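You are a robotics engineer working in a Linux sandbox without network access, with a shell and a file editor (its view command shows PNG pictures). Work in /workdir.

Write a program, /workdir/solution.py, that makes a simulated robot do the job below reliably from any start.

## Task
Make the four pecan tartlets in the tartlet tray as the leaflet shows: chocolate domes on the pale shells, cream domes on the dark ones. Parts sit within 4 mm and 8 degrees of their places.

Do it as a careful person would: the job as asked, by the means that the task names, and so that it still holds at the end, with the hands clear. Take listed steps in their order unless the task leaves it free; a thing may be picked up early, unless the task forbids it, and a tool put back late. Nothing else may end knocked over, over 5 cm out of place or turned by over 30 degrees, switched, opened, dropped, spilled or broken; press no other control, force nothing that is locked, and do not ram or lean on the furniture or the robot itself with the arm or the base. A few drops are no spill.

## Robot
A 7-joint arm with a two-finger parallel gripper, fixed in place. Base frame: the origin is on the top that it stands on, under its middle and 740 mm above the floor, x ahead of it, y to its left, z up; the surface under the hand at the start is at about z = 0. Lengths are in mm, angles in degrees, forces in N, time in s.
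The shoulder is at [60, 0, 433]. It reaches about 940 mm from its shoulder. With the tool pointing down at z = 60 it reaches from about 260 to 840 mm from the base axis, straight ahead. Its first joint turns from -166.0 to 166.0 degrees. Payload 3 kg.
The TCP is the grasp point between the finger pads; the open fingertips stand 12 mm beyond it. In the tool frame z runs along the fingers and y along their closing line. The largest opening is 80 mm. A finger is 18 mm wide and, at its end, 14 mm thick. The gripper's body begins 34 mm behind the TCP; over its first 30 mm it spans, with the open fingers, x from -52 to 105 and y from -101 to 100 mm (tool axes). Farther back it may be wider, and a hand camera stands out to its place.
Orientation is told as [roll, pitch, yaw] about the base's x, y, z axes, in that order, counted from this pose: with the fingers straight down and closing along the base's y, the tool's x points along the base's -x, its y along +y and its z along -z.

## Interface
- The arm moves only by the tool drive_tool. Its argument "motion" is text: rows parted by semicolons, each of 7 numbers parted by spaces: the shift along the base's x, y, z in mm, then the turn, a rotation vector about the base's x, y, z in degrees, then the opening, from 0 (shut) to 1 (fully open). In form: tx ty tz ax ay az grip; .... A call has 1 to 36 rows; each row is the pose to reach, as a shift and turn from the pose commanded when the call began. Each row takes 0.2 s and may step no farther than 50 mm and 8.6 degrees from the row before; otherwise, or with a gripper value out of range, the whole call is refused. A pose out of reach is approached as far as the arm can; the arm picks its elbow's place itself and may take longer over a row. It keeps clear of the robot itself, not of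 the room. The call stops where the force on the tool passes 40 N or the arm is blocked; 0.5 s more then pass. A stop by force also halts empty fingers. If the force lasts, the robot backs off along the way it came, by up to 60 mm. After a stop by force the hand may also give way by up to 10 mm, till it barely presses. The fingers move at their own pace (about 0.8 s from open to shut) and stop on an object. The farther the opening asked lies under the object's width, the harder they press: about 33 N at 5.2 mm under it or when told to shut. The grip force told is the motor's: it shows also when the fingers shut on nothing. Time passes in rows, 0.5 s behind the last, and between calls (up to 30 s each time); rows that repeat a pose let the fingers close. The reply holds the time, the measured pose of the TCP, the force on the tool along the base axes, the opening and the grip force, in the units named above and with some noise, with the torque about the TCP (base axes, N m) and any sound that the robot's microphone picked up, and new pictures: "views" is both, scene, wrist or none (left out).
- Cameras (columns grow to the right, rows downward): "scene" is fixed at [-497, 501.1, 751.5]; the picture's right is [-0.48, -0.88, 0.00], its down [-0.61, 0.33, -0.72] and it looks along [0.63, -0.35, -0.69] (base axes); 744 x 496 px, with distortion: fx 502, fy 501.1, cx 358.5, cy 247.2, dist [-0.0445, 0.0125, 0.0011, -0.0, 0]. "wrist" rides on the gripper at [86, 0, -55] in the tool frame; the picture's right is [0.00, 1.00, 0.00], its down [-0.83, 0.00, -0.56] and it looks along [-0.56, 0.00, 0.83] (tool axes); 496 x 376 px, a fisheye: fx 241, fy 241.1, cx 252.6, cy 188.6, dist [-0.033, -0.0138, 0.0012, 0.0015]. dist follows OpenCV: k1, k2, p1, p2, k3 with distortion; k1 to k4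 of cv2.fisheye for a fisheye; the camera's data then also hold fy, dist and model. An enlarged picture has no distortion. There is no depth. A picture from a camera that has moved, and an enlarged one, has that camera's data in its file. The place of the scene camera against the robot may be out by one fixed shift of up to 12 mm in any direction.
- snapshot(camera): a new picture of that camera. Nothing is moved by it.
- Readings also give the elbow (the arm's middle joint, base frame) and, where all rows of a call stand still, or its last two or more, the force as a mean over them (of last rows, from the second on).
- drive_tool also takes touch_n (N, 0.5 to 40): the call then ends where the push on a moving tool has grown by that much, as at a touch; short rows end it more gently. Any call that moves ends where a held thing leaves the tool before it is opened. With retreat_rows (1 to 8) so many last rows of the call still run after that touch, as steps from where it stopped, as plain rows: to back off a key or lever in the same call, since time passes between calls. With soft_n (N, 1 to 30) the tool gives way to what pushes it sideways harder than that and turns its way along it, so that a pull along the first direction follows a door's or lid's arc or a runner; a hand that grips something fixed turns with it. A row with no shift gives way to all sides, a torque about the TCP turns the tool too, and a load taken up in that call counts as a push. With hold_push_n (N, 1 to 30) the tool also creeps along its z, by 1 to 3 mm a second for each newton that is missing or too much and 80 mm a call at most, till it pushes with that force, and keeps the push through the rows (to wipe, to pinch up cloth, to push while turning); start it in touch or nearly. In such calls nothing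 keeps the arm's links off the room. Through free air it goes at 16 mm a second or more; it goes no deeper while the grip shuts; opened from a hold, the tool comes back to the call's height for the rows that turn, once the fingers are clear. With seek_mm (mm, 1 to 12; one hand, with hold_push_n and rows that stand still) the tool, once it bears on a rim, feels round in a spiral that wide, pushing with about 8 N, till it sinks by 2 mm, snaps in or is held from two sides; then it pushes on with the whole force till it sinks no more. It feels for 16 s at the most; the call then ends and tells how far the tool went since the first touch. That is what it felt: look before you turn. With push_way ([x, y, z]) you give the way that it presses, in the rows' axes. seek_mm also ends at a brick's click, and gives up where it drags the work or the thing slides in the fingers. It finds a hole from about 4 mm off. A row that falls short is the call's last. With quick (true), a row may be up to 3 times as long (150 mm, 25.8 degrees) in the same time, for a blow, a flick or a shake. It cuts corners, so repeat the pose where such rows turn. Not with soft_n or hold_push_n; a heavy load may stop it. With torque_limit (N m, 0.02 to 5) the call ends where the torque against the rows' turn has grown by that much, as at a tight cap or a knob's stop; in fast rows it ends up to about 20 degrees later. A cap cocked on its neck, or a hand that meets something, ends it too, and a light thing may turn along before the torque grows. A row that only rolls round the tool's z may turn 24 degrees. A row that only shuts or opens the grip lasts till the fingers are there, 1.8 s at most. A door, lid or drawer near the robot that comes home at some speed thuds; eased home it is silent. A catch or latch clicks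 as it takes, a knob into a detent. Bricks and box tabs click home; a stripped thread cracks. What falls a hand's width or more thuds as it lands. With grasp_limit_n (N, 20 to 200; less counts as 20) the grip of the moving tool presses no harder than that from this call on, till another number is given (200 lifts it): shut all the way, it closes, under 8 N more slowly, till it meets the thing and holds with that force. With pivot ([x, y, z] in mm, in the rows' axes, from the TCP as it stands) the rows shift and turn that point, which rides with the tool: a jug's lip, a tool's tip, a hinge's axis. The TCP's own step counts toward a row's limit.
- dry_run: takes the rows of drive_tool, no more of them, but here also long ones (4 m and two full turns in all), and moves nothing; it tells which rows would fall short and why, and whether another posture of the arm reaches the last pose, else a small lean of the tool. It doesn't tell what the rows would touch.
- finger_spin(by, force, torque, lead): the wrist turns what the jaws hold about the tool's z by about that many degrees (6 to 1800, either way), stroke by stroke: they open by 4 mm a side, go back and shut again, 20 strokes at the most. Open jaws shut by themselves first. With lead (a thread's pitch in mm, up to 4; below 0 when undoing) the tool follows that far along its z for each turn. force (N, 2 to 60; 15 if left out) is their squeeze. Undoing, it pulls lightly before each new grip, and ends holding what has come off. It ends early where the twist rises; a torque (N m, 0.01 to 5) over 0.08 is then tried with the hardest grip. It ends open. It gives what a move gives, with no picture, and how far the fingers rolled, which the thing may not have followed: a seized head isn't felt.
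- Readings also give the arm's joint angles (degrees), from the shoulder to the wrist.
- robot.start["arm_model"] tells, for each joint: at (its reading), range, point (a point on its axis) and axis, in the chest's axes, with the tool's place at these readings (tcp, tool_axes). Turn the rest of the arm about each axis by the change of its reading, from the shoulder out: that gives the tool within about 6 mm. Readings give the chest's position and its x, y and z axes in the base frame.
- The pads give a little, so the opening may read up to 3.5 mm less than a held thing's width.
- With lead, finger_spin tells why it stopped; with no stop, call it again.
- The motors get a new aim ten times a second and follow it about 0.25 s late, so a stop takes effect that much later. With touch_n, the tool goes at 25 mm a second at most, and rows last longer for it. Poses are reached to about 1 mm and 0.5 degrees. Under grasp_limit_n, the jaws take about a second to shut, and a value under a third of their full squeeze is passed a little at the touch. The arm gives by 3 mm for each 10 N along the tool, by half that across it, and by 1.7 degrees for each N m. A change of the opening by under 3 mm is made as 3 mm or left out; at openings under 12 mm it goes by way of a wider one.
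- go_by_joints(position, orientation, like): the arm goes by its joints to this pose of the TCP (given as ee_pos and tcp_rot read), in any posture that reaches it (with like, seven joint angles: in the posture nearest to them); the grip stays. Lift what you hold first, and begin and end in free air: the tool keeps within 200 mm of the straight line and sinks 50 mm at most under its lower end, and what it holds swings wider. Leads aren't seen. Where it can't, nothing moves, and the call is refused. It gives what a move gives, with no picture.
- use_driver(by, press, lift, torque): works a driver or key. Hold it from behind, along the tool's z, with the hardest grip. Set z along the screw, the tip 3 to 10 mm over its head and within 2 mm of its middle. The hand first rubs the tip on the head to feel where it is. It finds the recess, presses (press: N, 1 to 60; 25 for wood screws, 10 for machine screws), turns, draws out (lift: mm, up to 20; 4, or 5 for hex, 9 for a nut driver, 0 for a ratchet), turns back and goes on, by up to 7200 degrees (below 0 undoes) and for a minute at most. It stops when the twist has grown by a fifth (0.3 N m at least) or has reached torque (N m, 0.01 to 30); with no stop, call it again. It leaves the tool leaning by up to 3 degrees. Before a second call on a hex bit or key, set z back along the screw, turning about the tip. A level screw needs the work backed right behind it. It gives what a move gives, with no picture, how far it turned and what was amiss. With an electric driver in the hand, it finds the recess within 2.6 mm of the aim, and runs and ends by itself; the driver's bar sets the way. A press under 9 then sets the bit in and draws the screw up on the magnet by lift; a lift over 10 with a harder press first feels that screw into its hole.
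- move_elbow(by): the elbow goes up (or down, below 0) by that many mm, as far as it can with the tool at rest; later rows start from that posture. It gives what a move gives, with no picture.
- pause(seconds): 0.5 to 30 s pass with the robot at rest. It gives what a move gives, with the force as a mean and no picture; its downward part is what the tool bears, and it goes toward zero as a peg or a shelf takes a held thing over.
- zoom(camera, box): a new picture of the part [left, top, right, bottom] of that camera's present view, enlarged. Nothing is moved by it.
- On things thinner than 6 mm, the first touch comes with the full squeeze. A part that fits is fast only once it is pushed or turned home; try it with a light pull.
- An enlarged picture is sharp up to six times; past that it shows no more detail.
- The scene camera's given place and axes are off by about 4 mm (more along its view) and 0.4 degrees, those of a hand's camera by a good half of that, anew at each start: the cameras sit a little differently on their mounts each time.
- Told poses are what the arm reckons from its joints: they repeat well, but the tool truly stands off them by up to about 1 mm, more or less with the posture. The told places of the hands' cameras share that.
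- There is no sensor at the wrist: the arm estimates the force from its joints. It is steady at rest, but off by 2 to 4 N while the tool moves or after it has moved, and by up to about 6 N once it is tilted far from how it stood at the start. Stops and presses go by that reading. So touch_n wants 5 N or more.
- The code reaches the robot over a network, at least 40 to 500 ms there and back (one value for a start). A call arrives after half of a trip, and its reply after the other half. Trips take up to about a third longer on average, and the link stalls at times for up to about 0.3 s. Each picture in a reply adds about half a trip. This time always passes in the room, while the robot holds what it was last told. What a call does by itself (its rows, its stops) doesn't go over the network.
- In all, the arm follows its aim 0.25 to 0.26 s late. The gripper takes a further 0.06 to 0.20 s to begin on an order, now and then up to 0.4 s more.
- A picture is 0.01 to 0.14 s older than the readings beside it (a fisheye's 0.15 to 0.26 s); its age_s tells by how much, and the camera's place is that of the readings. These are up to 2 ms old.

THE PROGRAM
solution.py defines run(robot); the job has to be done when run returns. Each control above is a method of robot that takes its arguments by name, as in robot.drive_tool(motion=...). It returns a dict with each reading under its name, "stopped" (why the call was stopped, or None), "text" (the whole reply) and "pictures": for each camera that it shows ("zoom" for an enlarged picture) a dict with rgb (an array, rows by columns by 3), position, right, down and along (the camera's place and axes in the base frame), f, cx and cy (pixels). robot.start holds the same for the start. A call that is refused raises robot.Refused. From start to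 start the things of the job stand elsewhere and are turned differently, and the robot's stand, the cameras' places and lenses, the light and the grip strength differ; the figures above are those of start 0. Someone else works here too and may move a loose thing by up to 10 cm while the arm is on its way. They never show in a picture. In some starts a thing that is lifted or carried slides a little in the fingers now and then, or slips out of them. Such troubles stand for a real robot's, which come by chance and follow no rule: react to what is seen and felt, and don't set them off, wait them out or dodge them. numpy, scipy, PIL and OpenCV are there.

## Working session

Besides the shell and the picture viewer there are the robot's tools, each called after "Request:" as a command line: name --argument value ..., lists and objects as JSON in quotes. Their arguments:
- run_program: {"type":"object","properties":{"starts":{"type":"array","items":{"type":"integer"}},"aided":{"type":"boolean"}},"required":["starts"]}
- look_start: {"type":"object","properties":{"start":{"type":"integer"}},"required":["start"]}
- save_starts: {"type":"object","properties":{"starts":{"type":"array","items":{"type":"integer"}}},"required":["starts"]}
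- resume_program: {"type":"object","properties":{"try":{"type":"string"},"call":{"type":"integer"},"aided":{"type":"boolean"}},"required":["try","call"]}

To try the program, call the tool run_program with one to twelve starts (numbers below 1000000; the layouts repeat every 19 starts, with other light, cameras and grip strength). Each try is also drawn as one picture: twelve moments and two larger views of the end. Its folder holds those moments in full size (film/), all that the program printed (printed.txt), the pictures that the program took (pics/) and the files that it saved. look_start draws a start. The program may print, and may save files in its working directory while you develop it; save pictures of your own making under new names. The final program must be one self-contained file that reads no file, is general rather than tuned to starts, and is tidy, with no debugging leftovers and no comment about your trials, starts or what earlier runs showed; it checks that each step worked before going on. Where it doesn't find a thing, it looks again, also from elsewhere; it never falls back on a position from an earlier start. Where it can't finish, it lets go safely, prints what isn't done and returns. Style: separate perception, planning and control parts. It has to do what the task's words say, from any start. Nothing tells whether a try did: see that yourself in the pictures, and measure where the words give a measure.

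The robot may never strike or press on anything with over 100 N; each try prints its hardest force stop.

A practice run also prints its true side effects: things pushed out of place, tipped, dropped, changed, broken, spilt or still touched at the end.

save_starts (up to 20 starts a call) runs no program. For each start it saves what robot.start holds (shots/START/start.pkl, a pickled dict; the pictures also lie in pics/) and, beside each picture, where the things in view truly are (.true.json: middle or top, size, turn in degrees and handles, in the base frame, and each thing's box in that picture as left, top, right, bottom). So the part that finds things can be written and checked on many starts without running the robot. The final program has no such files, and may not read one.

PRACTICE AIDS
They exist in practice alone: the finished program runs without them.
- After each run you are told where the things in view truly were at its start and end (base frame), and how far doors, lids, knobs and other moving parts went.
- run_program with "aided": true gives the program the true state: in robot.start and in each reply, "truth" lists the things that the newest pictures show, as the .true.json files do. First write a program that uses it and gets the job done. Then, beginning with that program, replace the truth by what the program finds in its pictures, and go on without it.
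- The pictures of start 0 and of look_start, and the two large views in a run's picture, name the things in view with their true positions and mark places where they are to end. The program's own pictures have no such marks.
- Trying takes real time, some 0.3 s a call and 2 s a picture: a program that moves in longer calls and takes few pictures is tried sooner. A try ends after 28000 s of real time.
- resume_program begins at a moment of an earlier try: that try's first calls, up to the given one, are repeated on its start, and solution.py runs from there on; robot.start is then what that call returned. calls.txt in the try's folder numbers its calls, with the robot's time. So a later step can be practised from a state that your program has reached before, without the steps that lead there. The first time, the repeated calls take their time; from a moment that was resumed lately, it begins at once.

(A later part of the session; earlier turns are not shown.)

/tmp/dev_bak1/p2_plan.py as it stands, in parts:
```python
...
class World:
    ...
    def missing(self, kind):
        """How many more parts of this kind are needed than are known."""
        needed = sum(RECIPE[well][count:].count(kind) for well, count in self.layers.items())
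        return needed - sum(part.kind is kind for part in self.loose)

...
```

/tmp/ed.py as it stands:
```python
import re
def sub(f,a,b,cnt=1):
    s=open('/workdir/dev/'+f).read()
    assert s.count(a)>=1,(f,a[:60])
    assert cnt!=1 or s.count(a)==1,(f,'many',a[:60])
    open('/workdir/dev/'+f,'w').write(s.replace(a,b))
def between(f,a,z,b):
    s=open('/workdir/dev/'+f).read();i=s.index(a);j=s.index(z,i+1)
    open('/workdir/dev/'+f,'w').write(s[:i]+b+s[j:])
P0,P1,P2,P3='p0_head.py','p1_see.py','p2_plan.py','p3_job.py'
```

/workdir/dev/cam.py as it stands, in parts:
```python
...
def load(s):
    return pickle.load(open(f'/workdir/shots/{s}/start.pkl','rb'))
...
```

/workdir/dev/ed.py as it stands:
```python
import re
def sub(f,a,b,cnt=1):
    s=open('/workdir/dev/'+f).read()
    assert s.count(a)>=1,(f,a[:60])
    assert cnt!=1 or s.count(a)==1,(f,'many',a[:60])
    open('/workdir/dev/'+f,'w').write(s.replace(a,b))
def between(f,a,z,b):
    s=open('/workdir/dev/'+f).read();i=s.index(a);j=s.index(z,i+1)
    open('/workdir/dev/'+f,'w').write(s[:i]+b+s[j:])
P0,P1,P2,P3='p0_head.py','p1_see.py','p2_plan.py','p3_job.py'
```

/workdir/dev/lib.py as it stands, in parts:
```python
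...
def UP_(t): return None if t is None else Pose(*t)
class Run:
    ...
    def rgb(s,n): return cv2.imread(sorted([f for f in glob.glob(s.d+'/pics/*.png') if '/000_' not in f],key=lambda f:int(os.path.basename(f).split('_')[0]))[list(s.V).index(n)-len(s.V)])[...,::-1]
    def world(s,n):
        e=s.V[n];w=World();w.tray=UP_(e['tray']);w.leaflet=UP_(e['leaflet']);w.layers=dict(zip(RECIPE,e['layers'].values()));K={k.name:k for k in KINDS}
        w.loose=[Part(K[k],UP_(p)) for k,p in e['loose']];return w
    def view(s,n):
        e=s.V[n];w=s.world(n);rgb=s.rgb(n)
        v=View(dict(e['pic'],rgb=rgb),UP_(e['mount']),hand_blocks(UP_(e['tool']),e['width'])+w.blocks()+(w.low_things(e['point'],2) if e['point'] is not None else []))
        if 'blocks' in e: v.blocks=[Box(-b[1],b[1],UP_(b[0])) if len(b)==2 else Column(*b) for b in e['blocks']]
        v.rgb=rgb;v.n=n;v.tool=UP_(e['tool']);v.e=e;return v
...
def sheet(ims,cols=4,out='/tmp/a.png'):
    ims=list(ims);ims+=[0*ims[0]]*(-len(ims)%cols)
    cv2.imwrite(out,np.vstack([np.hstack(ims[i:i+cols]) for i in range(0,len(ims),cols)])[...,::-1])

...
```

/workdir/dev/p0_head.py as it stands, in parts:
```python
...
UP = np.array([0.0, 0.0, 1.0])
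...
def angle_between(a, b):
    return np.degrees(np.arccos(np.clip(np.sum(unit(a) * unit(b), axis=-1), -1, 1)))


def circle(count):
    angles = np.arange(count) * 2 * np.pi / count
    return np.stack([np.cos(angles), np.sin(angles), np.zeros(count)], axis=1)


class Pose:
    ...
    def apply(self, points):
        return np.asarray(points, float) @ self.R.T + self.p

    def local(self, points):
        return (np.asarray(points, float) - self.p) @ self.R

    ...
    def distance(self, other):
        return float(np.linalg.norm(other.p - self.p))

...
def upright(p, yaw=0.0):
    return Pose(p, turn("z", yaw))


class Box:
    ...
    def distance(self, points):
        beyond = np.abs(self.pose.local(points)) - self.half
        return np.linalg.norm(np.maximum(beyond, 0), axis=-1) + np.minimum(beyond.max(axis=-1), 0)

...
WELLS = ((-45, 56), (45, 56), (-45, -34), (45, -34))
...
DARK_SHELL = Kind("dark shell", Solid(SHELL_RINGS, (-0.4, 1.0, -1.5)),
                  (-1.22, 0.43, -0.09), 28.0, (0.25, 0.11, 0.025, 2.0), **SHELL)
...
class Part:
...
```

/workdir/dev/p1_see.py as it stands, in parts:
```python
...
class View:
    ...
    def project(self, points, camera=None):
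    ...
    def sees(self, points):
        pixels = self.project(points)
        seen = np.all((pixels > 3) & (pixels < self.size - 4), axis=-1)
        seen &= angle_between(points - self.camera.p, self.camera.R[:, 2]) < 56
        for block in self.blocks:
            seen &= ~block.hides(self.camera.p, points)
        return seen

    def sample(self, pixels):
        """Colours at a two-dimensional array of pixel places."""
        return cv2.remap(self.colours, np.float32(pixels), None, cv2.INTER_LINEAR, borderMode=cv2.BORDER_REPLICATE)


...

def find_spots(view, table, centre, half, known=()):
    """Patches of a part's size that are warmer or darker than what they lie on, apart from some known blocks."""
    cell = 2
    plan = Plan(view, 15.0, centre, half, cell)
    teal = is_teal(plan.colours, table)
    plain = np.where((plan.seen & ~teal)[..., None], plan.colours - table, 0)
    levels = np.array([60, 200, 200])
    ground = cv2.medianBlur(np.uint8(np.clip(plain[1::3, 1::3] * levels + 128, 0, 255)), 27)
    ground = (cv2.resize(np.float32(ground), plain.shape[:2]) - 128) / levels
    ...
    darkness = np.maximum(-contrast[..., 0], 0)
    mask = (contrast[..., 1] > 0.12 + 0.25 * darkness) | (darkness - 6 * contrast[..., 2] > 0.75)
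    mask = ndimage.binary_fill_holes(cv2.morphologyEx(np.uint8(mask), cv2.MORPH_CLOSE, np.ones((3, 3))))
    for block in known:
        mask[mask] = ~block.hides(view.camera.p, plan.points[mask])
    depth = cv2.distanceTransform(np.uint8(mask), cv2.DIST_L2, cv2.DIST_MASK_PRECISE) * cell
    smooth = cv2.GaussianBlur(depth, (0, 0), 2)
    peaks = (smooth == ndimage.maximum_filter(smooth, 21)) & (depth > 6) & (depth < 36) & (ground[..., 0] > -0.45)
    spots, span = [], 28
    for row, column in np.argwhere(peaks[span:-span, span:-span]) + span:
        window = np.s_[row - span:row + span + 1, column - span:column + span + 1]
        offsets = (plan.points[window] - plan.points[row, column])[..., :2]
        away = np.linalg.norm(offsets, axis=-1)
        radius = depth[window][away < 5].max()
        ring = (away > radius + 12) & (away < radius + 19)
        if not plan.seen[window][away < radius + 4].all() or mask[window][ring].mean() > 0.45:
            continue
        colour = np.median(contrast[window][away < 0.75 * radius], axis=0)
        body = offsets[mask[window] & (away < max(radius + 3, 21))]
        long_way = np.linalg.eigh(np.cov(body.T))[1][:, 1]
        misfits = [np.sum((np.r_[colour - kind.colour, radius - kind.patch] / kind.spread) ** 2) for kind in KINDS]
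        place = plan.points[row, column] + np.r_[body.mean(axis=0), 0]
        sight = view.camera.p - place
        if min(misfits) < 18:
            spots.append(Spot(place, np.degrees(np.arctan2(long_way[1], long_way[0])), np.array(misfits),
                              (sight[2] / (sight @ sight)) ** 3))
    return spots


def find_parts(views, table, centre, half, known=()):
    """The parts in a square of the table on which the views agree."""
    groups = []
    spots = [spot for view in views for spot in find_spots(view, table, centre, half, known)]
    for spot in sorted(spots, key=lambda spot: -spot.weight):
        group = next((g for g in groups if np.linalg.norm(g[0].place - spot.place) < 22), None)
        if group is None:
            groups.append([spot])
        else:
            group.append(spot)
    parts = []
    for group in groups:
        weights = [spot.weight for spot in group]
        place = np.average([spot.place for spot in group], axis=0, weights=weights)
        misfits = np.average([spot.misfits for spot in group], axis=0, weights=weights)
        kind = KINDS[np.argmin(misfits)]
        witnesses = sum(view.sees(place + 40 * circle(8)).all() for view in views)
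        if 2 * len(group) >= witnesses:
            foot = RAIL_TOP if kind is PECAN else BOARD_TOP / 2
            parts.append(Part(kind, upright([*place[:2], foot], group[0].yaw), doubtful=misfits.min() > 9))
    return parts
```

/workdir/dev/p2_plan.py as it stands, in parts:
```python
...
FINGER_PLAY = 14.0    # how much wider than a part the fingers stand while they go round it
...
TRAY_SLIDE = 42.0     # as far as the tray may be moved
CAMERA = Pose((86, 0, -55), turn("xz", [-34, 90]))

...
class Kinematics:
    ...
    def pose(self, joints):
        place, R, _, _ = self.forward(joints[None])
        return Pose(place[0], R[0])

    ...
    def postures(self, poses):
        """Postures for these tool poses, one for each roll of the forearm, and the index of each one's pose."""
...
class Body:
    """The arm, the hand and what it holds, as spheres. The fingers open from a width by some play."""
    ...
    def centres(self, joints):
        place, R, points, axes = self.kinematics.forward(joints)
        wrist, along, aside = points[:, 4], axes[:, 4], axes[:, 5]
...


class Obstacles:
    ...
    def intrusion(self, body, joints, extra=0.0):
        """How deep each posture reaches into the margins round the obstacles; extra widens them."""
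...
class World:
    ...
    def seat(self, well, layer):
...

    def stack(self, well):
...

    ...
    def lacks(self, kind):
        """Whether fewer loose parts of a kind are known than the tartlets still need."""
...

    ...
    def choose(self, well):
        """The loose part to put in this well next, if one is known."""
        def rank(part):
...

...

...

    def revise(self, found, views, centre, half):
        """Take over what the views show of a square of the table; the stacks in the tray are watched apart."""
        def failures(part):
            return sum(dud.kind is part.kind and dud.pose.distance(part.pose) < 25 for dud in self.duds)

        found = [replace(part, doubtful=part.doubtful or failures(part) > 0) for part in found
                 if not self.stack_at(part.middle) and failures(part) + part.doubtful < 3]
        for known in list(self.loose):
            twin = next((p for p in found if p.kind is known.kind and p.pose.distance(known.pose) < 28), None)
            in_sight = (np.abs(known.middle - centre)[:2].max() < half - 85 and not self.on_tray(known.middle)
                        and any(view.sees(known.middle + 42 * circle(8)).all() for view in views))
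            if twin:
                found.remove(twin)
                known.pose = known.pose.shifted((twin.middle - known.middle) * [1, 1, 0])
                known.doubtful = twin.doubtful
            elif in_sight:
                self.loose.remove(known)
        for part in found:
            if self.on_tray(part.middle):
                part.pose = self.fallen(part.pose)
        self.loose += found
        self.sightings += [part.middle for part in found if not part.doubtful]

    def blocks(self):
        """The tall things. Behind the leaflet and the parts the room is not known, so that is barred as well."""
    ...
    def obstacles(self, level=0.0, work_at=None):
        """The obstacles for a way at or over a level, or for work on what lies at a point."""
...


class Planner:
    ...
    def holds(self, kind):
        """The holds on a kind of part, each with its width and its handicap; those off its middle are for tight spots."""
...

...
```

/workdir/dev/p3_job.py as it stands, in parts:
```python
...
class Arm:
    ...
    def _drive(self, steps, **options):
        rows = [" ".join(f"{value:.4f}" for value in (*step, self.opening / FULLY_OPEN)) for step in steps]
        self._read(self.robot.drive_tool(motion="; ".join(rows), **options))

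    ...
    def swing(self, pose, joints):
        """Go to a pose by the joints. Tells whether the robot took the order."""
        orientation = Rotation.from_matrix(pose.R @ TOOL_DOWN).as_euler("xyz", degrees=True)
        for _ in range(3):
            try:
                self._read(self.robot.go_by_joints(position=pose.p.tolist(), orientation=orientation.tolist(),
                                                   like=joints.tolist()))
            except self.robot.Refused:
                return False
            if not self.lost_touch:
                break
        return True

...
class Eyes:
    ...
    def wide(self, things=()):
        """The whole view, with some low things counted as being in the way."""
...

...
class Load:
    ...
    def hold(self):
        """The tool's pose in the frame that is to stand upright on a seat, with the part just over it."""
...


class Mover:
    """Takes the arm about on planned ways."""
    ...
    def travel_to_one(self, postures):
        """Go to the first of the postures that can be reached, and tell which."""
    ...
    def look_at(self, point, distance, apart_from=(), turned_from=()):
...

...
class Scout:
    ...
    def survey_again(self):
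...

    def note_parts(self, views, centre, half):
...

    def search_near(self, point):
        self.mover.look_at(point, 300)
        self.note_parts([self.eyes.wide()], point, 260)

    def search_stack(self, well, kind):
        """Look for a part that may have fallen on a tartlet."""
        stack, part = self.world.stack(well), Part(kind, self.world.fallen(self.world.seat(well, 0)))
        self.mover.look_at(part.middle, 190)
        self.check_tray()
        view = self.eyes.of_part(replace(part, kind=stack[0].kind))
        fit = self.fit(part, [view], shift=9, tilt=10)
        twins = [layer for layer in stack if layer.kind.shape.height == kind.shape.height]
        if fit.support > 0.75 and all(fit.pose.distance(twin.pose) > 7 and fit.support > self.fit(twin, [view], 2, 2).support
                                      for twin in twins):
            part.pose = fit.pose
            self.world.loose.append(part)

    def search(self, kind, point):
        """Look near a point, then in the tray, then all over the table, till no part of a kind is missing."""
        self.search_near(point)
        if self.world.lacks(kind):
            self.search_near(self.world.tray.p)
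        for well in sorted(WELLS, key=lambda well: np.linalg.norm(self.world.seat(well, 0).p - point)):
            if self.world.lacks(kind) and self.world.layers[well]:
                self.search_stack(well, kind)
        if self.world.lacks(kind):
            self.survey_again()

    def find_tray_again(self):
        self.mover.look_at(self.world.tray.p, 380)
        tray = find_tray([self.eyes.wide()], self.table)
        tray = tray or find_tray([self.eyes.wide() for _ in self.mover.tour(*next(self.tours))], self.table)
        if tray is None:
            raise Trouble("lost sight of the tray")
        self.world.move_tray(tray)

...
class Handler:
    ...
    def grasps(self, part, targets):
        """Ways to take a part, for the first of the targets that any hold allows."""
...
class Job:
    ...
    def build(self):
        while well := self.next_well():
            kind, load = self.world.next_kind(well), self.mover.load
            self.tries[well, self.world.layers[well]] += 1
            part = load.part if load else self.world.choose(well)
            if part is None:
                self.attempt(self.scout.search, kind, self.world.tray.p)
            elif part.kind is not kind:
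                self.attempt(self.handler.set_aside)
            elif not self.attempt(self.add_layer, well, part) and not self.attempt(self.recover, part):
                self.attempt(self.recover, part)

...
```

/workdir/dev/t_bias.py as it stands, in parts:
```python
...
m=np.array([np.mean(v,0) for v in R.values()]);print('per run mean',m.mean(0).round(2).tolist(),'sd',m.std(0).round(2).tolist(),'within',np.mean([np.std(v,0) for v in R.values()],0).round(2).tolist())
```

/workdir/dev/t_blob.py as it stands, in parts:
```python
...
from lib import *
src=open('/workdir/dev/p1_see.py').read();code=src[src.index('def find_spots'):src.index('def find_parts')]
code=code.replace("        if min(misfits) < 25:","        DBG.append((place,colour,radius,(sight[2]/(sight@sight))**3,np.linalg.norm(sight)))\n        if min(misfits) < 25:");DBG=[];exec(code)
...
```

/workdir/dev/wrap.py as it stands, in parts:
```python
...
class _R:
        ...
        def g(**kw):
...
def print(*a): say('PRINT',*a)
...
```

View /workdir/runs/048_start101/film.png

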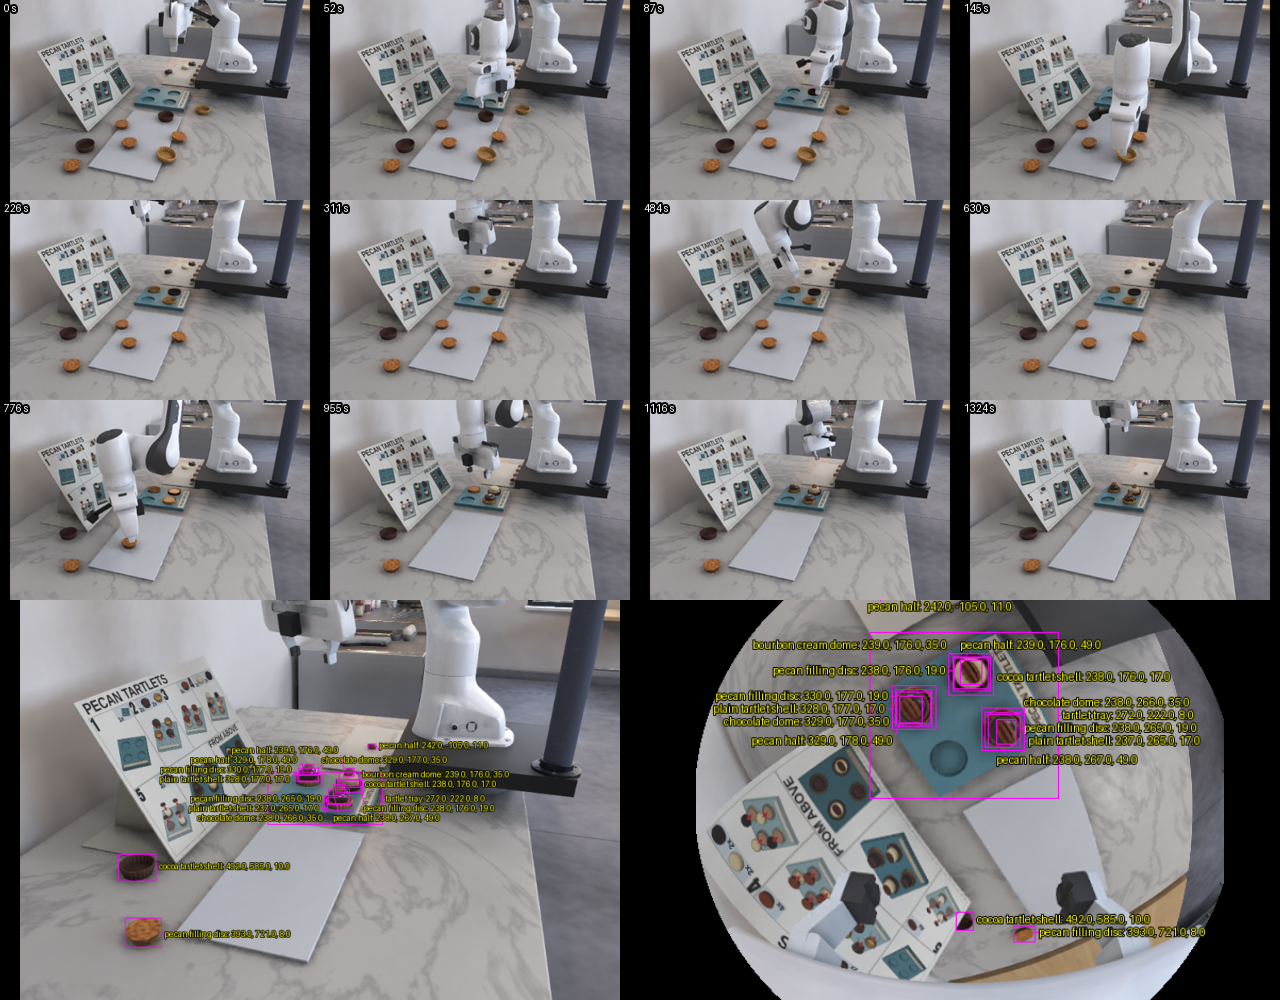

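```bash
cd /workdir/dev; sed -n 39,60p ../runs/048_start101/log.txt | cut -c1-150; cat > t_miss.py <<'E'
from lib import *
R=Run('048_start101');p=np.array([492,585,15.]);ims=[]
for n,e in R.V.items():
    if 140<n<300 and e['pic'].get('model')=='fisheye':
        v=R.view(n);px=v.project(p[None])[0]
        if np.all(px>0) and np.all(px<v.size):
            S=[s for s in find_spots(v,e['table'],p,200) if np.linalg.norm(s.place-p)<40]
            print(n,e['stack'][-3:-1],'cam',v.camera.p,'px',px,'sees',v.sees(p+34*circle(8)).astype(int),[(s.place,s.misfits) for s in S])
            if len(ims)<6:
                im=v.rgb.copy();cv2.circle(im,tuple(np.int32(px)),25,(255,0,255),1);cv2.putText(im,str(n),(3,13),0,0.5,(255,0,0),1);ims.append(im)
print(UP_(e['leaflet']).p,UP_(e['leaflet']).yaw,UP_(e['leaflet']).local(p))
sheet(ims,3)
E
python t_miss.py
```

```text
[146] locate 2 sup 0.55/0.18 at [403.8 628.8   3.4] tilt 8.7 d 4.1/8.7 
[146] PRINT a dark shell is not where it was seen
[156] tray sup 1.00 share 0.64 [272.1 222.1  -0.4] -88.8
[157] search_stack 1 sup 0.84/0.84 at [237.4 268.2  10.4] tilt 17.5 d 2.3/17.5 
[160] tray sup 1.00 share 0.46 [272.2 221.9   0.4] -88.8
[161] search_stack 1 sup 0.83/0.83 at [328.6 176.4  10.6] tilt 1.0 d 2.2/1.0 
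[164] tray sup 1.00 share 0.71 [272.3 222.1   0.2] -88.8
[165] search_stack 1 sup 0.97/0.97 at [238.8 176.1   9.9] tilt 2.1 d 1.7/2.1 err [0.4 0.  2.4] T 0  
[194] tray sup 1.00 share 0.64 [272.  222.3  -0.2] -88.8
[195] search_stack 1 sup 0.75/0.75 at [236.8 264.6  11. ] tilt 1.1 d 1.9/1.1 
[198] tray sup 1.00 share 0.71 [272.1 222.1   0. ] -88.8
[199] search_stack 1 sup 0.98/0.98 at [238.6 176.    9.6] tilt 2.1 d 2.0/2.1 err [ 0.3 -0.1  2.1] T 0  
[202] tray sup 1.00 share 0.45 [272.5 222.    0.3] -88.8
[203] search_stack 1 sup 0.83/0.83 at [328.9 176.3  10.8] tilt 1.3 d 2.1/1.3 
[233] tray sup 1.00 share 0.71 [272.1 221.9  -0.1] -88.8
[234] search_stack 1 sup 0.96/0.96 at [238.6 175.8   9.6] tilt 2.2 d 2.2/2.2 err [ 0.3 -0.3  2. ] T 0  
[237] tray sup 1.00 share 0.64 [272.3 222.2  -0.3] -88.8
[238] search_stack 1 sup 0.75/0.75 at [237.1 264.5  10.7] tilt 1.0 d 1.9/1.0 
[241] tray sup 0.99 share 0.47 [272.4 222.    0.1] -88.8
[242] search_stack 1 sup 0.80/0.80 at [328.9 176.7  10.1] tilt 1.3 d 2.2/1.3 
[272] tray sup 1.00 share 0.64 [272.1 222.2  -0.3] -88.8
[273] search_stack 1 sup 0.85/0.85 at [237.5 268.1  10. ] tilt 17.8 d 2.3/17.8 
149 ['search', 'search_near'] cam [426.  618.6 306.4] px [249.1  29.1] sees [1 1 1 1 1 1 1 1] []
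153 ['search', 'search_near'] cam [261.8 202.5 297.6] px [249.1 326.8] sees [0 0 0 1 1 0 0 0] []
156 ['check_tray', 'of_tray'] cam [225.1 257.6 208.2] px [336.1 344.2] sees [0 0 0 0 0 0 0 0] []
160 ['check_tray', 'of_tray'] cam [317.1 170.  208.6] px [399.1 322.2] sees [0 0 0 0 0 0 0 0] []
169 ['search', 'survey_again'] cam [-31.2 253.9 482.1] px [ 44.2 198.4] sees [0 1 1 1 1 0 0 0] []
172 ['search', 'survey_again'] cam [ 66.  269.2 482.1] px [ 99.1 267.3] sees [0 0 0 0 1 0 0 0] []
175 ['search', 'survey_again'] cam [244.5 195.9 481.5] px [285.3 320.5] sees [0 1 1 1 1 0 0 0] []
178 ['search', 'survey_again'] cam [328.5  21.7 481.3] px [444.5 227.3] sees [0 0 1 1 1 0 0 0] []
181 ['search', 'survey_again'] cam [ 274.1 -163.7  481.1] px [478.7  73.9] sees [0 0 0 0 0 0 0 0] []
188 ['search', 'search_near'] cam [262.  202.6 297.4] px [249.1 327. ] sees [0 0 0 1 1 0 0 0] []
191 ['search', 'search_near'] cam [262.  202.6 297.4] px [249.1 327. ] sees [0 0 0 1 1 0 0 0] []
194 ['check_tray', 'of_tray'] cam [225.5 257.6 208.9] px [334.8 345.3] sees [0 0 0 0 0 0 0 0] []
202 ['check_tray', 'of_tray'] cam [317.4 169.7 208.1] px [398.8 321.7] sees [0 0 0 0 0 0 0 0] []
206 ['search', 'survey_again'] cam [ 67.6 358.8 481.8] px [ 91.2 238. ] sees [1 1 1 1 1 1 0 0] []
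209 ['search', 'survey_again'] cam [306.2 261.2 481.5] px [287.4 294.8] sees [0 1 1 1 1 0 0 0] []
212 ['search', 'survey_again'] cam [418.   29.3 481.9] px [450.6 197.1] sees [0 0 0 1 1 0 0 0] []
217 ['search', 'survey_again'] cam [ 346.6 -217.1  481.9] px [474.2  49.7] sees [0 0 0 0 0 0 0 0] []
227 ['search', 'search_near'] cam [263.2 201.6 297.1] px [249.3 327.2] sees [0 0 0 1 1 0 0 0] []
230 ['search', 'search_near'] cam [263.2 201.6 297.1] px [249.3 327.2] sees [0 0 0 1 1 0 0 0] []
237 ['check_tray', 'of_tray'] cam [225.9 257.4 208.5] px [337.  344.2] sees [0 0 0 0 0 0 0 0] []
241 ['check_tray', 'of_tray'] cam [317.9 169.5 208.5] px [399.4 321.5] sees [0 0 0 0 0 0 0 0] []
246 ['search', 'survey_again'] cam [-47.3 299.9 481.4] px [ 41.1 182.1] sees [1 1 1 1 1 1 0 0] []
249 ['search', 'survey_again'] cam [180.7 295.6 481.6] px [180.8 298.3] sees [0 1 1 1 1 0 0 0] []
252 ['search', 'survey_again'] cam [347.1 138.7 481.1] px [382.7 273.1] sees [0 0 0 1 1 0 0 0] []
256 ['search', 'survey_again'] cam [366.4 -89.6 481.9] px [477.9 135.1] sees [0 0 0 0 0 0 0 0] []
266 ['search', 'search_near'] cam [262.3 202.2 297.9] px [249.3 327.6] sees [0 0 0 1 1 0 0 0] []
269 ['search', 'search_near'] cam [262.3 202.2 297.9] px [249.3 327.6] sees [0 0 0 1 1 0 0 0] []
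272 ['check_tray', 'of_tray'] cam [225.6 257.2 208.4] px [336.5 344.5] sees [0 0 0 0 0 0 0 0] []
280 ['check_tray', 'of_tray'] cam [317.2 170.  209. ] px [399.8 322.7] sees [0 0 0 0 0 0 0 0] []
285 ['search', 'survey_again'] cam [-30.5 254.  481.6] px [ 44.1 198.3] sees [0 1 1 1 1 0 0 0] []
288 ['search', 'survey_again'] cam [ 66.  269.2 481.6] px [ 97.4 266.8] sees [0 0 0 0 1 0 0 0] []
291 ['search', 'survey_again'] cam [244.5 196.3 481.9] px [284.8 321.3] sees [0 1 1 1 1 0 0 0] []
294 ['search', 'survey_again'] cam [328.1  22.2 481.7] px [445.5 226.9] sees [0 0 1 1 1 0 0 0] []
297 ['search', 'survey_again'] cam [ 273.5 -163.7  481.4] px [478.1  73.6] sees [0 0 0 0 0 0 0 0] []
[443.6 340.1   0. ] -90.08080708702205 [-245.    37.   -34.1]
```

View /tmp/a.png

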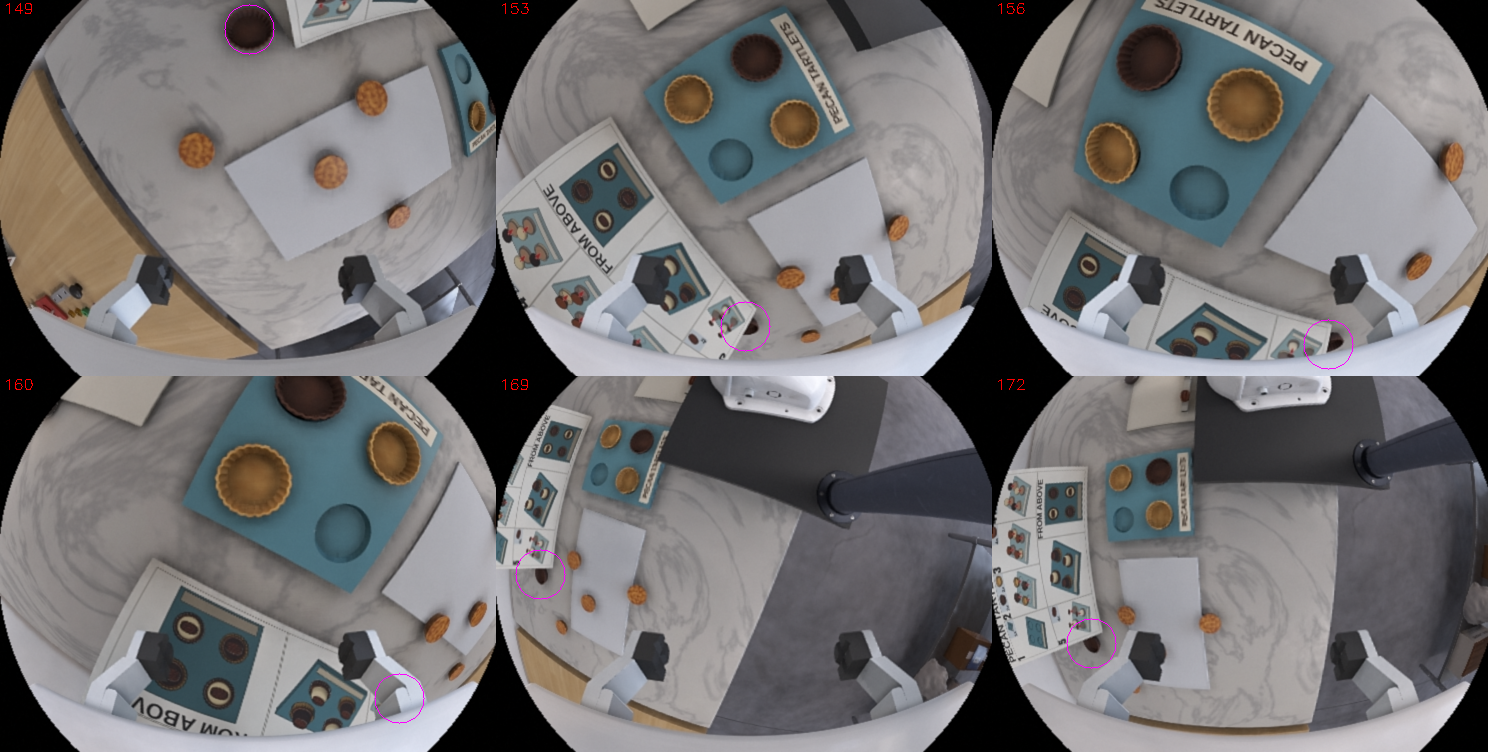

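```bash
cd /workdir/dev; cat t_stress.py | head -60; cat > t_miss2.py <<'E'
from lib import *
import inspect
R=Run('048_start101');p=np.array([492,585,15.]);e=R.V[149];v=R.view(149)
src=open('p1_see.py').read();s=src[src.index('def find_spots'):src.index('def find_parts')]
s=s.replace("    spots, span = [], 28\n","    spots, span = [], 28\n    globals().update(D=locals())\n").replace("        if not plan.seen[window]","        print(plan.points[row,column],radius,plan.seen[window][away < radius + 4].mean(),mask[window][ring].mean())\n        if not plan.seen[window]").replace("        if min(misfits) < 18","        print('  ',colour.round(2).tolist(),np.array(misfits))\n        if min(misfits) < 18")
exec(s);find_spots(v,e['table'],np.array([404,629,10.]),260)
im=np.dstack([D['mask']*255,D['plan'].seen*120,np.clip(-D['ground'][...,0]*400,0,255)]).astype(np.uint8);cv2.imwrite('/tmp/a.png',cv2.resize(im,None,fx=2,fy=2)[...,::-1])
E
python t_miss2.py
```

```text
from fam import *
def make(rng):
    while True:
        w=family(rng);F=Pose(np.mean([p.pose.p for p in w.loose],0)*[1,1,0],w.rail[0].pose.R)
        if F.local(w.tray.p)[0]>0: F=F@upright((0,0,0),180)
        for kind in [PALE_SHELL,DARK_SHELL,FILLING,FILLING,CREAM_DOME,CHOCOLATE_DOME]*2:
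            r=kind.shape.radius
            for _ in range(500):
                q=F.apply([*(rng.uniform((-200,-150),(300,260)) if 'dome' in kind.name else rng.uniform((-880,-200),(-400,280))),0])
                if (plate(q)>15 and reach(q)<830 and w.tray_block().distance(q)>r+10 and min(b.distance(q+10*UP) for b in leaflet_blocks(w.leaflet))>r+10 and abs(azimuth(q))<135
                    and all(np.linalg.norm((o.pose.p-q)[:2])>o.kind.shape.radius+r+15 for o in w.loose) and w.rail[0].distance(q)>r+15 and (w.leaflet.local(q)[1]<0 or abs(w.leaflet.local(q)[0])>260)): break
            else: break
            w.loose.append(Part(kind,upright(q)))
        if len(w.loose)==16: w.sightings=[p.middle for p in w.loose];return w
class A:
    def __init__(s): s.joints=np.array([0,0,0,140,0,30,0.]);s.stopped=None
    def swing(s,p,j): s.joints=j;s.pose=p;return True
    def settle(s): pass
def describe(w,part): return '%s at %s plate %.0f leaf %.0f reach %.0f gap %.0f'%(part.kind.name,part.pose.p[:2].round(),plate(part.pose.p),min(b.distance(part.middle) for b in leaflet_blocks(w.leaflet)),reach(part.pose.p),min(t.distance(part.middle) for t in w.low_things(part.middle))-part.kind.shape.radius)
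if __name__=='__main__':
  for seed in range(int(sys.argv[1]),int(sys.argv[2])):
    w=make(np.random.default_rng(seed));a=A();m=Mover(a,w,K);P=m.planner;t0=time.time();notes=[]
    try:
        m.look_at(w.tray.p,250);s=P.tray_shift(a.joints,w)
        if s is not None:
            notes.append('(tray shift)');m.travel_to_one([p.joints for p in P.pinches(a.joints,w.bridges(),w.obstacles())]);w.tray=w.tray.shifted(s)
        while w.open_wells():
            well=w.open_wells()[0];part=w.choose(well);aim=w.aim(well);what=describe(w,part)
            try:
                st='seat'
                if not P.can_seat(a.joints,w,well): raise OutOfReach('plate %.0f reach %.0f'%(plate(aim.p),reach(aim.p)))
                st='look';m.look_at(part.middle,170)
                st='grasp';g=P.grasps(a.joints,part,w.obstacles(work_at=part.middle),aim,w.obstacles(work_at=aim.p))
                if not g:
                    for sp in w.spare_places(part.kind):
                        if P.grasps(a.joints,part,w.obstacles(work_at=part.middle),sp,w.obstacles(work_at=sp.p)): raise OutOfReach('(regrasp)')
                    raise OutOfReach('NONE' if not P.grasps(a.joints,part,w.obstacles(work_at=part.middle),upright(around_arm(480,0,0)),Obstacles([],[])) else 'NO SPARE')
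                st='to grasp';g=g[m.travel_to_one([x.joints for x in g])]
                w.loose.remove(part);m.load=Load(part,g.hold.inverse(),g.width)
                if part.kind is not PECAN: w.vacated.append(part.pose)
                st='carry';ss=P.seatings(a.joints,aim,part.kind,m.load.hold,g.width,w.obstacles(work_at=aim.p));m.travel_to_one([x.joints for x in ss]);m.load=None
                st='inspect';w.loose.append(replace(part,pose=aim));m.look_at(aim.p,190);w.loose.pop()
            except OutOfReach as e:
                notes.append('%s: %s: %s'%(st,what,e));m.load=None
                if part in w.loose: w.loose.remove(part)
            w.layers[well]+=1
    except OutOfReach as e: notes.append(str(e))
    print(seed,'lay',w.tag,'%.0fs'%(time.time()-t0),*['\n     '+n for n in notes],flush=True)
[346. 485.  15.] 24.738634 1.0 0.0
   [-0.45, 0.91, 0.06] [ 10.   66.1   0.  183.7 177.9 100.8]
[280. 581.  15.] 25.059929 1.0 0.0
   [-0.4, 0.7, 0.01] [17.6 35.4  3.  98.2 96.  80.9]
[494. 583.  15.] 28.635643 0.9964497041420118 0.0
[394. 721.  15.] 24.738634 1.0 0.0
   [-0.46, 0.94, 0.07] [  9.1  74.    0.1 197.4 194.4 107.6]
```

```bash
cd /workdir/dev; cat > t_pos.py <<'E'
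from lib import *
A=[];S=[]
for d in sorted(glob.glob('/workdir/runs/048*/log.pkl'))+sorted(glob.glob('/workdir/runs/046*/log.pkl')):
    C=[e for e in pickle.load(open(d,'rb')) if e['t']=='call' and e['k'] in('drive_tool','go_by_joints','pause')]
    cmd=None
    for a,b in zip(C,C[1:]):
        if b['k']=='go_by_joints': cmd=np.array(b['kw']['position']);last=None;continue
        if b['k']=='pause':
            if cmd is not None: last=np.array(b['r']['ee_pos'])-cmd;S.append(last)
            continue
        if b['r']['stopped'] or cmd is None: cmd=None;continue
        st=np.array(b['kw']['motion'].split(';')[-1].split(),float)[:3];cmd=cmd+st
        err=np.array(b['r']['ee_pos'])-cmd
        A.append((np.linalg.norm(st),'touch_n' in b['kw'],*(np.subtract(b['r']['ee_pos'],a['r']['ee_pos'])-st),*err,*(last if last is not None else err)));last=err
x=np.array(A);np.set_printoptions(precision=2);print('after joints',np.mean(S,0),np.std(S,0))
for n,m in(('still',x[:,0]==0),('small',(x[:,0]>0)&(x[:,0]<6)),('mid',(x[:,0]>6)&(x[:,1]==0)),('feel',(x[:,0]>6)&(x[:,1]==1))):
    y=x[m];print(n,len(y),'step err',y[:,2:5].mean(0),y[:,2:5].std(0),'vs commanded',y[:,5:8].mean(0),y[:,5:8].std(0),'corr',[round(np.corrcoef(y[:,5+i],y[:,8+i])[0,1],2) for i in range(3)])
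print(x[200:225,[0,5,6,7]])
E
python t_pos.py
```

```text
after joints [ 0.03  0.04 -0.04] [0.31 0.32 0.26]
still 1853 step err [ 0.   -0.   -0.03] [0.09 0.08 0.14] vs commanded [ 0.01  0.04 -0.05] [0.27 0.27 0.28] corr [np.float64(0.95), np.float64(0.96), np.float64(0.88)]
small 265 step err [-0.02 -0.   -0.  ] [0.33 0.4  0.28] vs commanded [-0.01  0.04 -0.09] [0.29 0.33 0.26] corr [np.float64(0.3), np.float64(0.27), np.float64(0.42)]
mid 557 step err [-0.04 -0.03 -0.06] [0.37 0.34 0.37] vs commanded [-0.02  0.   -0.06] [0.27 0.3  0.27] corr [np.float64(0.1), np.float64(0.31), np.float64(0.09)]
feel 381 step err [0.01 0.01 0.19] [0.36 0.37 0.39] vs commanded [0.   0.04 0.11] [0.27 0.27 0.29] corr [np.float64(0.22), np.float64(0.24), np.float64(0.0)]
[[ 0.    0.07  0.31 -0.53]
 [ 0.    0.07  0.31 -0.53]
 [ 0.    0.17  0.31 -0.63]
 [ 0.    0.07  0.31 -0.63]
 [ 0.    0.07  0.31 -0.13]
 [ 0.    0.07  0.31 -0.13]
 [ 0.    0.07  0.31 -0.23]
 [ 0.    0.07  0.31 -0.23]
 [ 3.   -0.13  0.21 -0.83]
 [ 4.02 -0.14  0.03 -0.23]
 [ 3.11 -0.25 -0.15  0.07]
 [ 0.   -0.25 -0.15  0.07]
 [18.   -0.15  0.65  0.17]
 [ 0.    0.25  0.15  0.07]
 [12.9   0.04  0.17 -0.32]
 [15.8   0.43  0.17  0.48]
 [ 0.    0.43  0.57 -0.52]
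 [ 0.    0.43  0.57 -0.52]
 [ 0.    0.43  0.57 -0.62]
 [ 0.    0.43  0.57 -0.02]
 [ 0.    0.43  0.57 -0.12]
 [ 0.    0.43  0.57 -0.12]
 [ 0.    0.43  0.57 -0.22]
 [ 0.    0.43  0.57 -0.22]
 [ 0.    0.43  0.57 -0.32]]
```

```bash
cd /workdir/dev; python t_bias.py 048; python - <<'E'
from ed import *
sub(P1,'''    def sample(self, pixels):''','''    def shows(self, places):
        """Whether a part would show in full at each of these places."""
        return self.sees(places[..., None, :] + 42 * circle(8)).all(axis=-1)

    def sample(self, pixels):''')
sub(P1,"witnesses = sum(view.sees(place + 40 * circle(8)).all() for view in views)","witnesses = sum(view.shows(place) for view in views)")
sub(P1,"if not plan.seen[window][away < radius + 4].all() or mask","if plan.seen[window][away < radius + 4].mean() < 0.97 or mask")
sub(P2,"any(view.sees(known.middle + 42 * circle(8)).all() for view in views))","any(view.shows(known.middle) for view in views))")
sub(P2,'''    def revise(self, found''','''    def hiding_places(self, points):
        """Places of the table to which a part may have got from some points, those near the first point first."""
        ticks = np.arange(-900, 901, 50.0)
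        places = np.stack(np.meshgrid(ticks, ticks, [15.0]), axis=-1).reshape(-1, 3)
        away = np.linalg.norm((places[:, None] - points)[..., :2], axis=-1)
        free = (away.min(axis=1) < STRAY) & np.all([block.distance(places) > 10 for block in self.blocks()], axis=0)
        return places[free][np.argsort(away[free, 0])]

    def revise(self, found''')
sub(P2,"CAMERA = Pose","STRAY = 125.0         # as far as a part may be found from where it was\nCAMERA = Pose")
sub(P3,'''        self.mover.look_at(point, 300)
        self.note_parts([self.eyes.wide()], point, 260)
''','''        self.mover.look_at(point, 300)
        view = self.eyes.wide()
        self.note_parts([view], point, 260)
        return view

    def comb(self, kind, points):
        """Look round the first point, and then round all of them for as long as a part of a kind is missing."""
        places = np.vstack([points[0], self.world.hiding_places(np.array(points))])
        while len(places):
            place, places = places[0], places[1:]
            try:
                view = self.search_near(place)
            except OutOfReach:
                continue
            if not self.world.lacks(kind):
                break
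            places = places[~view.shows(places) | (np.abs(places - place).max(axis=1) > 175)]
''')
between(P3,'''        """Look near a point, then in the tray''',"    def find_tray_again(self):",'''        """Look round a point, then in the tray, then all over the table, till no part of a kind is missing."""
        self.comb(kind, [point])
        if self.world.lacks(kind):
            self.search_near(self.world.tray.p)
        for well in sorted(WELLS, key=lambda well: np.linalg.norm(self.world.seat(well, 0).p - point)):
            if self.world.lacks(kind) and self.world.layers[well]:
                self.search_stack(well, kind)
        if self.world.lacks(kind):
            self.survey_again()
        if self.world.lacks(kind):
            leaflet_ends = self.world.leaflet.apply([(-250, 0, 0), (250, 0, 0)])
            self.comb(kind, [point, *self.world.sightings, *leaflet_ends])

''')
sub(P3,'''            self.tries[well, self.world.layers[well]] += 1
            part = load.part if load else self.world.choose(well)
''','''            part = load.part if load else self.world.choose(well)
            self.tries[well, self.world.layers[well]] += 1 if part else 3
''')
E
cat > t_leafgrasp.py <<'E'
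from fam import *
from t_stress import A
import t_stress
R=Run('048_start101');w=R.world(149);a=A();m=Mover(a,w,K);P=m.planner
part=Part(DARK_SHELL,upright([492,585,0]));w.loose.append(part);w.sightings=[p.middle for p in w.loose]
aim=w.aim(WELLS[0]);g=P.grasps(a.joints,part,w.obstacles(work_at=part.middle),aim,w.obstacles(work_at=aim.p));print(len(g),g and (g[0].cost,g[0].joints,angle_between(g[0].hold.R[:,2],-UP)))
m.look_at(part.middle,170);print(a.joints);print(m.travel_to_one([x.joints for x in g]))
print(len(w.hiding_places(np.array([part.middle]))),len(w.hiding_places(np.array(w.sightings))))
E
cat fam.py | head -40; python t_leafgrasp.py
```

```text
70 tray yaw [-89. -87.  45.]
yaw bin: n | part base | tray base | part tool | tray tool | diff base | diff tool
-180 26 [-0.02, 0.29] [0.05, 0.28] [-0.12, -0.23] [-0.14, -0.2] [-0.06, 0.01] [0.02, -0.03]
-135 20 [-0.05, 0.35] [-0.02, 0.18] [-0.29, -0.2] [-0.15, -0.11] [-0.03, 0.17] [-0.14, -0.09]
135 16 [-0.12, 0.17] [-0.18, 0.38] [0.19, -0.13] [0.29, -0.26] [0.06, -0.21] [-0.1, 0.13]
per run mean [0.02, 0.03] sd [0.16, 0.21] within [0.49, 0.34]
from lib import *
start=pickle.load(open(glob.glob('/workdir/shots/*/start.pkl')[0],'rb'));K=Kinematics(start)
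def plate(p): return STAND[0].distance(np.r_[p[:2],85])
def family(rng):
    while True:
        c=rng.choice(4,p=[.45,.35,.12,.08])
        x,y,yaw=[(rng.uniform(-320,-60),rng.uniform(-216,-176),90),(rng.uniform(-150,0),rng.uniform(-216,-200),135),(rng.uniform(-480,-330),rng.uniform(-216,-160),45),(rng.uniform(60,160),rng.uniform(-216,-176),180)][c]
        F=upright([x,y,0],yaw+rng.uniform(-4,4)).inverse();w=World()
        w.tray=F@upright([rng.uniform(-340,-285),rng.uniform(15,115),0],rng.uniform(-10,10)+180*(rng.random()<.15))
        w.leaflet=F@upright([rng.uniform(-450,-170),rng.uniform(200,320),0],rng.uniform(-11,11));w.leaflet.R=w.leaflet.R@turn('x',60)
        if min(b.distance(w.seat(x,0).p) for x in WELLS for b in leaflet_blocks(w.leaflet))<70: continue
        w.loose=[Part(PECAN,F@upright([-112.5+75*i,0,14],4*(-1)**i)) for i in range(4)]
        if min(plate(p.pose.p) for p in w.loose)<10 or min(plate(w.seat(x,0).p) for x in WELLS)<25: continue
        w.note_rail();w.tray_home=w.tray.p;w.tag='%d %.0f %.0f'%(yaw,x,y);return w
J0=np.array([0,0,0,140,0,30,0.])
0 []
[ 69.4  57.8 -11.8  79.2   0.   44.  -87. ]Traceback (most recent call last):
  File "/workdir/dev/t_leafgrasp.py", line 7, in <module>
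    m.look_at(part.middle,170);print(a.joints);print(m.travel_to_one([x.joints for x in g]))
                                                     ~~~~~~~~~~~~~~~^^^^^^^^^^^^^^^^^^^^^^^
  File "sol", line 1590, in travel_to_one
lib.OutOfReach: found no way for the arm
```

```bash
cd /workdir/dev; cat > t_leafgrasp2.py <<'E'
from fam import *
R=Run('048_start101');w=R.world(149);P=Planner(K)
part=Part(DARK_SHELL,upright([492,585,0]));w.loose.append(part);w.sightings=[p.middle for p in w.loose]
T=[t for e in R.V.values() for t in e['truth'] or [] if t['name']=='leaflet'];print(T[0]);print(w.leaflet.apply([0,152,0]),w.leaflet.yaw)
O=w.obstacles(work_at=part.middle);out=[]
for hold,width,h in P.holds(part.kind):
    body=Body(K,width,FINGER_PLAY);yaws=list(range(0,360,15));poses=[part.pose@upright((0,0,0),y)@hold for y in yaws]
    J,I=K.postures(poses)
    if not len(J): continue
    C=body.centres(J);D=np.array([(b.distance(C)-body.radii).min(1) for b in O.blocks]);S=np.array([(b.distance(C)-body.radii).argmin(1) for b in O.blocks])
    k=np.argmax(D.min(0));b=D[:,k].argmin()
    print('lean %.0f'%np.degrees(np.arcsin(hold.R[2,0])),'n',len(J),'yaw',yaws[I[k]],'clear %.1f'%D[b,k],'block',b,'sphere',S[b,k],body.in_tool[S[b,k]] if S[b,k]<len(body.in_tool) else 'arm',J[k].round(),'intr %.1f'%O.intrusion(body,J[k:k+1])[0])
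E
python t_leafgrasp2.py; cat t_moved.py | head -30
```

```text
from lib import *
for d in sorted(sum((glob.glob('/workdir/runs/'+a+'*') for a in sys.argv[1:]),[])):
    if not os.path.exists(d+'/log.pkl'): continue
    R=Run(d);seen=[];out=[]
    V=[e for e in R.V.values() if e['truth']]
    for i,e in enumerate(V):
        for t in e['truth']:
            c=np.array(t['centre'])
            if not any(n==t['name'] and np.linalg.norm(c-p)<12 for n,p in seen):
                near=min([(np.linalg.norm(c-p),tuple(p.tolist())) for n,p in seen if n==t['name']],default=None)
                seen.append((t['name'],c))
                if i>6 and near and (t['name']=='tartlet tray' or (near[0]<115 and c[2]<21 and not e['load'] and e['tray'] and not World.on_tray(R.world(e['n']),c))):
                    out.append('[%d] %s %s<-%s tool %s'%(e['n'],t['name'],c.tolist(),near[1],np.int32(e['tool'][0]).tolist()))
    print(os.path.basename(d),*out[:4],sep='\n   ')Traceback (most recent call last):
  File "/workdir/dev/t_leafgrasp2.py", line 4, in <module>
    T=[t for e in R.V.values() for t in e['truth'] or [] if t['name']=='leaflet'];print(T[0]);print(w.leaflet.apply([0,152,0]),w.leaflet.yaw)
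                                                                                        ~^^^
IndexError: list index out of range
```

```bash
cd /workdir/dev; sed -i 's/print(T\[0\]);//' t_leafgrasp2.py; python t_leafgrasp2.py; python t_moved.py 04 2>/dev/null | grep -B1 "<-" | grep -v "^--" | cut -c1-150 | head -70
```

```text
[519.6 340.  131.6] -90.08080708702205
lean 0 n 107 yaw 75 clear -7.5 block 4 sphere 37 [ 96. -21. -48.] [ 31.  77.  33.  67. -45.  49.  -2.] intr 27.9
lean -8 n 107 yaw 240 clear -7.3 block 4 sphere 35 [-41.  10. -61.] [  34.   82.   37.   54.  -45.   64. -171.] intr 21.2
lean -15 n 106 yaw 225 clear -2.7 block 4 sphere 31 [  0.  39. -78.] [  52.   89.    2.   30.    0.   76. -172.] intr 15.5
lean -22 n 80 yaw 300 clear -5.5 block 4 sphere 1 [ -9.  -49.5  12. ] [ 76.  84. -35.  50.  20.  63. 115.] intr 20.1
lean -28 n 71 yaw 315 clear -10.9 block 4 sphere 8 [  0.  -45.5  -4. ] [ 75.  79. -26.  58.   0.  55. 112.] intr 25.1
lean 12 n 109 yaw 60 clear 3.0 block 4 sphere 29 [  0. -39. -78.] [54. 80. -1. 46.  0. 66. -6.] intr 6.0
lean 22 n 79 yaw 135 clear -11.6 block 4 sphere 9 [ 0.  45.5 -4. ] [ 71.  76. -21.  61.   0.  51. -71.] intr 35.2
lean 32 n 60 yaw 150 clear -14.6 block 4 sphere 44 [ 93.   8. -66.] [ 89.  84. -45.  67.  20.  45. -88.] intr 40.4
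lean 42 n 55 yaw 135 clear -9.1 block 4 sphere 9 [ 0.  45.5 -4. ] [ 78.  91. -37.  41.   0.  70. -64.] intr 27.1
lean -35 n 63 yaw 315 clear -10.0 block 4 sphere 8 [  0.  -45.5  -4. ] [ 77.  84. -32.  51.   0.  62. 114.] intr 29.9
lean 50 n 38 yaw 165 clear -11.5 block 4 sphere 50 [  0.   54.5 -24. ] [ 78.  74. -23.  73. -45.  41. -56.] intr 25.9
lean 0 n 107 yaw 75 clear -6.1 block 4 sphere 37 [ 96. -21. -48.] [ 44.  72.  14.  66. -20.  44. -12.] intr 24.2
lean 0 n 107 yaw 75 clear -7.9 block 4 sphere 29 [  0. -39. -78.] [ 53.  69.   0.  72.   0.  40. -22.] intr 33.2
040_start1
   [51] tartlet tray [290.0, 5.0, 8.0]<-(328.0, 4.0, 8.0) tool [391, -106, 286]
   [79] tartlet tray [324.0, 32.0, 8.0]<-(328.0, 4.0, 8.0) tool [374, 4, 310]
040_start7
   [49] tartlet tray [240.0, 29.0, 8.0]<-(274.0, 28.0, 8.0) tool [401, 28, 287]
   [75] tartlet tray [278.0, 47.0, 8.0]<-(274.0, 28.0, 8.0) tool [405, 29, 287]
041_start22
   [208] pecan filling disc [419.0, 389.0, 8.0]<-(416.0, 316.0, 8.0) tool [418, 316, 36]
041_start24
   [117] cocoa tartlet shell [-11.0, 525.0, 10.0]<-(43.0, 471.0, 10.0) tool [41, 469, 67]
041_start25
   [59] tartlet tray [259.0, 169.0, 8.0]<-(272.0, 222.0, 8.0) tool [238, 175, 64]
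041_start26
   [140] cocoa tartlet shell [225.0, 392.0, 16.0]<-(255.0, 314.0, 16.0) tool [258, 315, 66]
042_start36
   [26] pecan half [211.0, -275.0, 19.0]<-(206.0, -201.0, 19.0) tool [326, 132, 159]
043_start45
   [692] pecan half [117.0, -480.0, 5.0]<-(117.0, -479.0, 43.0) tool [53, -480, 105]
044_start50
   [150] plain tartlet shell [214.0, 359.0, 16.0]<-(254.0, 410.0, 16.0) tool [253, 410, 67]
044_start52
   [557] pecan half [23.0, -281.0, 19.0]<-(76.0, -228.0, 19.0) tool [22, -344, 119]
044_start55
   [654] pecan half [258.0, 436.0, 11.0]<-(258.0, 436.0, 46.0) tool [312, 468, 111]
044_start56
   [30] pecan half [23.0, -281.0, 19.0]<-(76.0, -228.0, 19.0) tool [387, -50, 159]
045_start70
   [203] pecan filling disc [534.0, 123.0, 14.0]<-(481.0, 69.0, 14.0) tool [529, 71, 67]
046_start60
   [29] pecan half [188.0, -283.0, 19.0]<-(187.0, -208.0, 19.0) tool [321, 192, 120]
046_start74
   [94] plain tartlet shell [217.0, 470.0, 16.0]<-(258.0, 437.0, 16.0) tool [257, 435, 68]
046_start76
   [123] cocoa tartlet shell [227.0, 529.0, 10.0]<-(153.0, 541.0, 10.0) tool [153, 542, 67]
046_start82
   [30] pecan half [185.0, -222.0, 19.0]<-(187.0, -147.0, 19.0) tool [273, 164, 180]
048_start101
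   [146] cocoa tartlet shell [492.0, 585.0, 10.0]<-(406.0, 629.0, 10.0) tool [406, 628, 65]
048_start35
   [81] cocoa tartlet shell [114.0, 434.0, 10.0]<-(108.0, 374.0, 10.0) tool [107, 375, 67]
   [388] chocolate dome [215.0, 460.0, 15.0]<-(216.0, 460.0, 51.0) tool [184, 515, 115]
```

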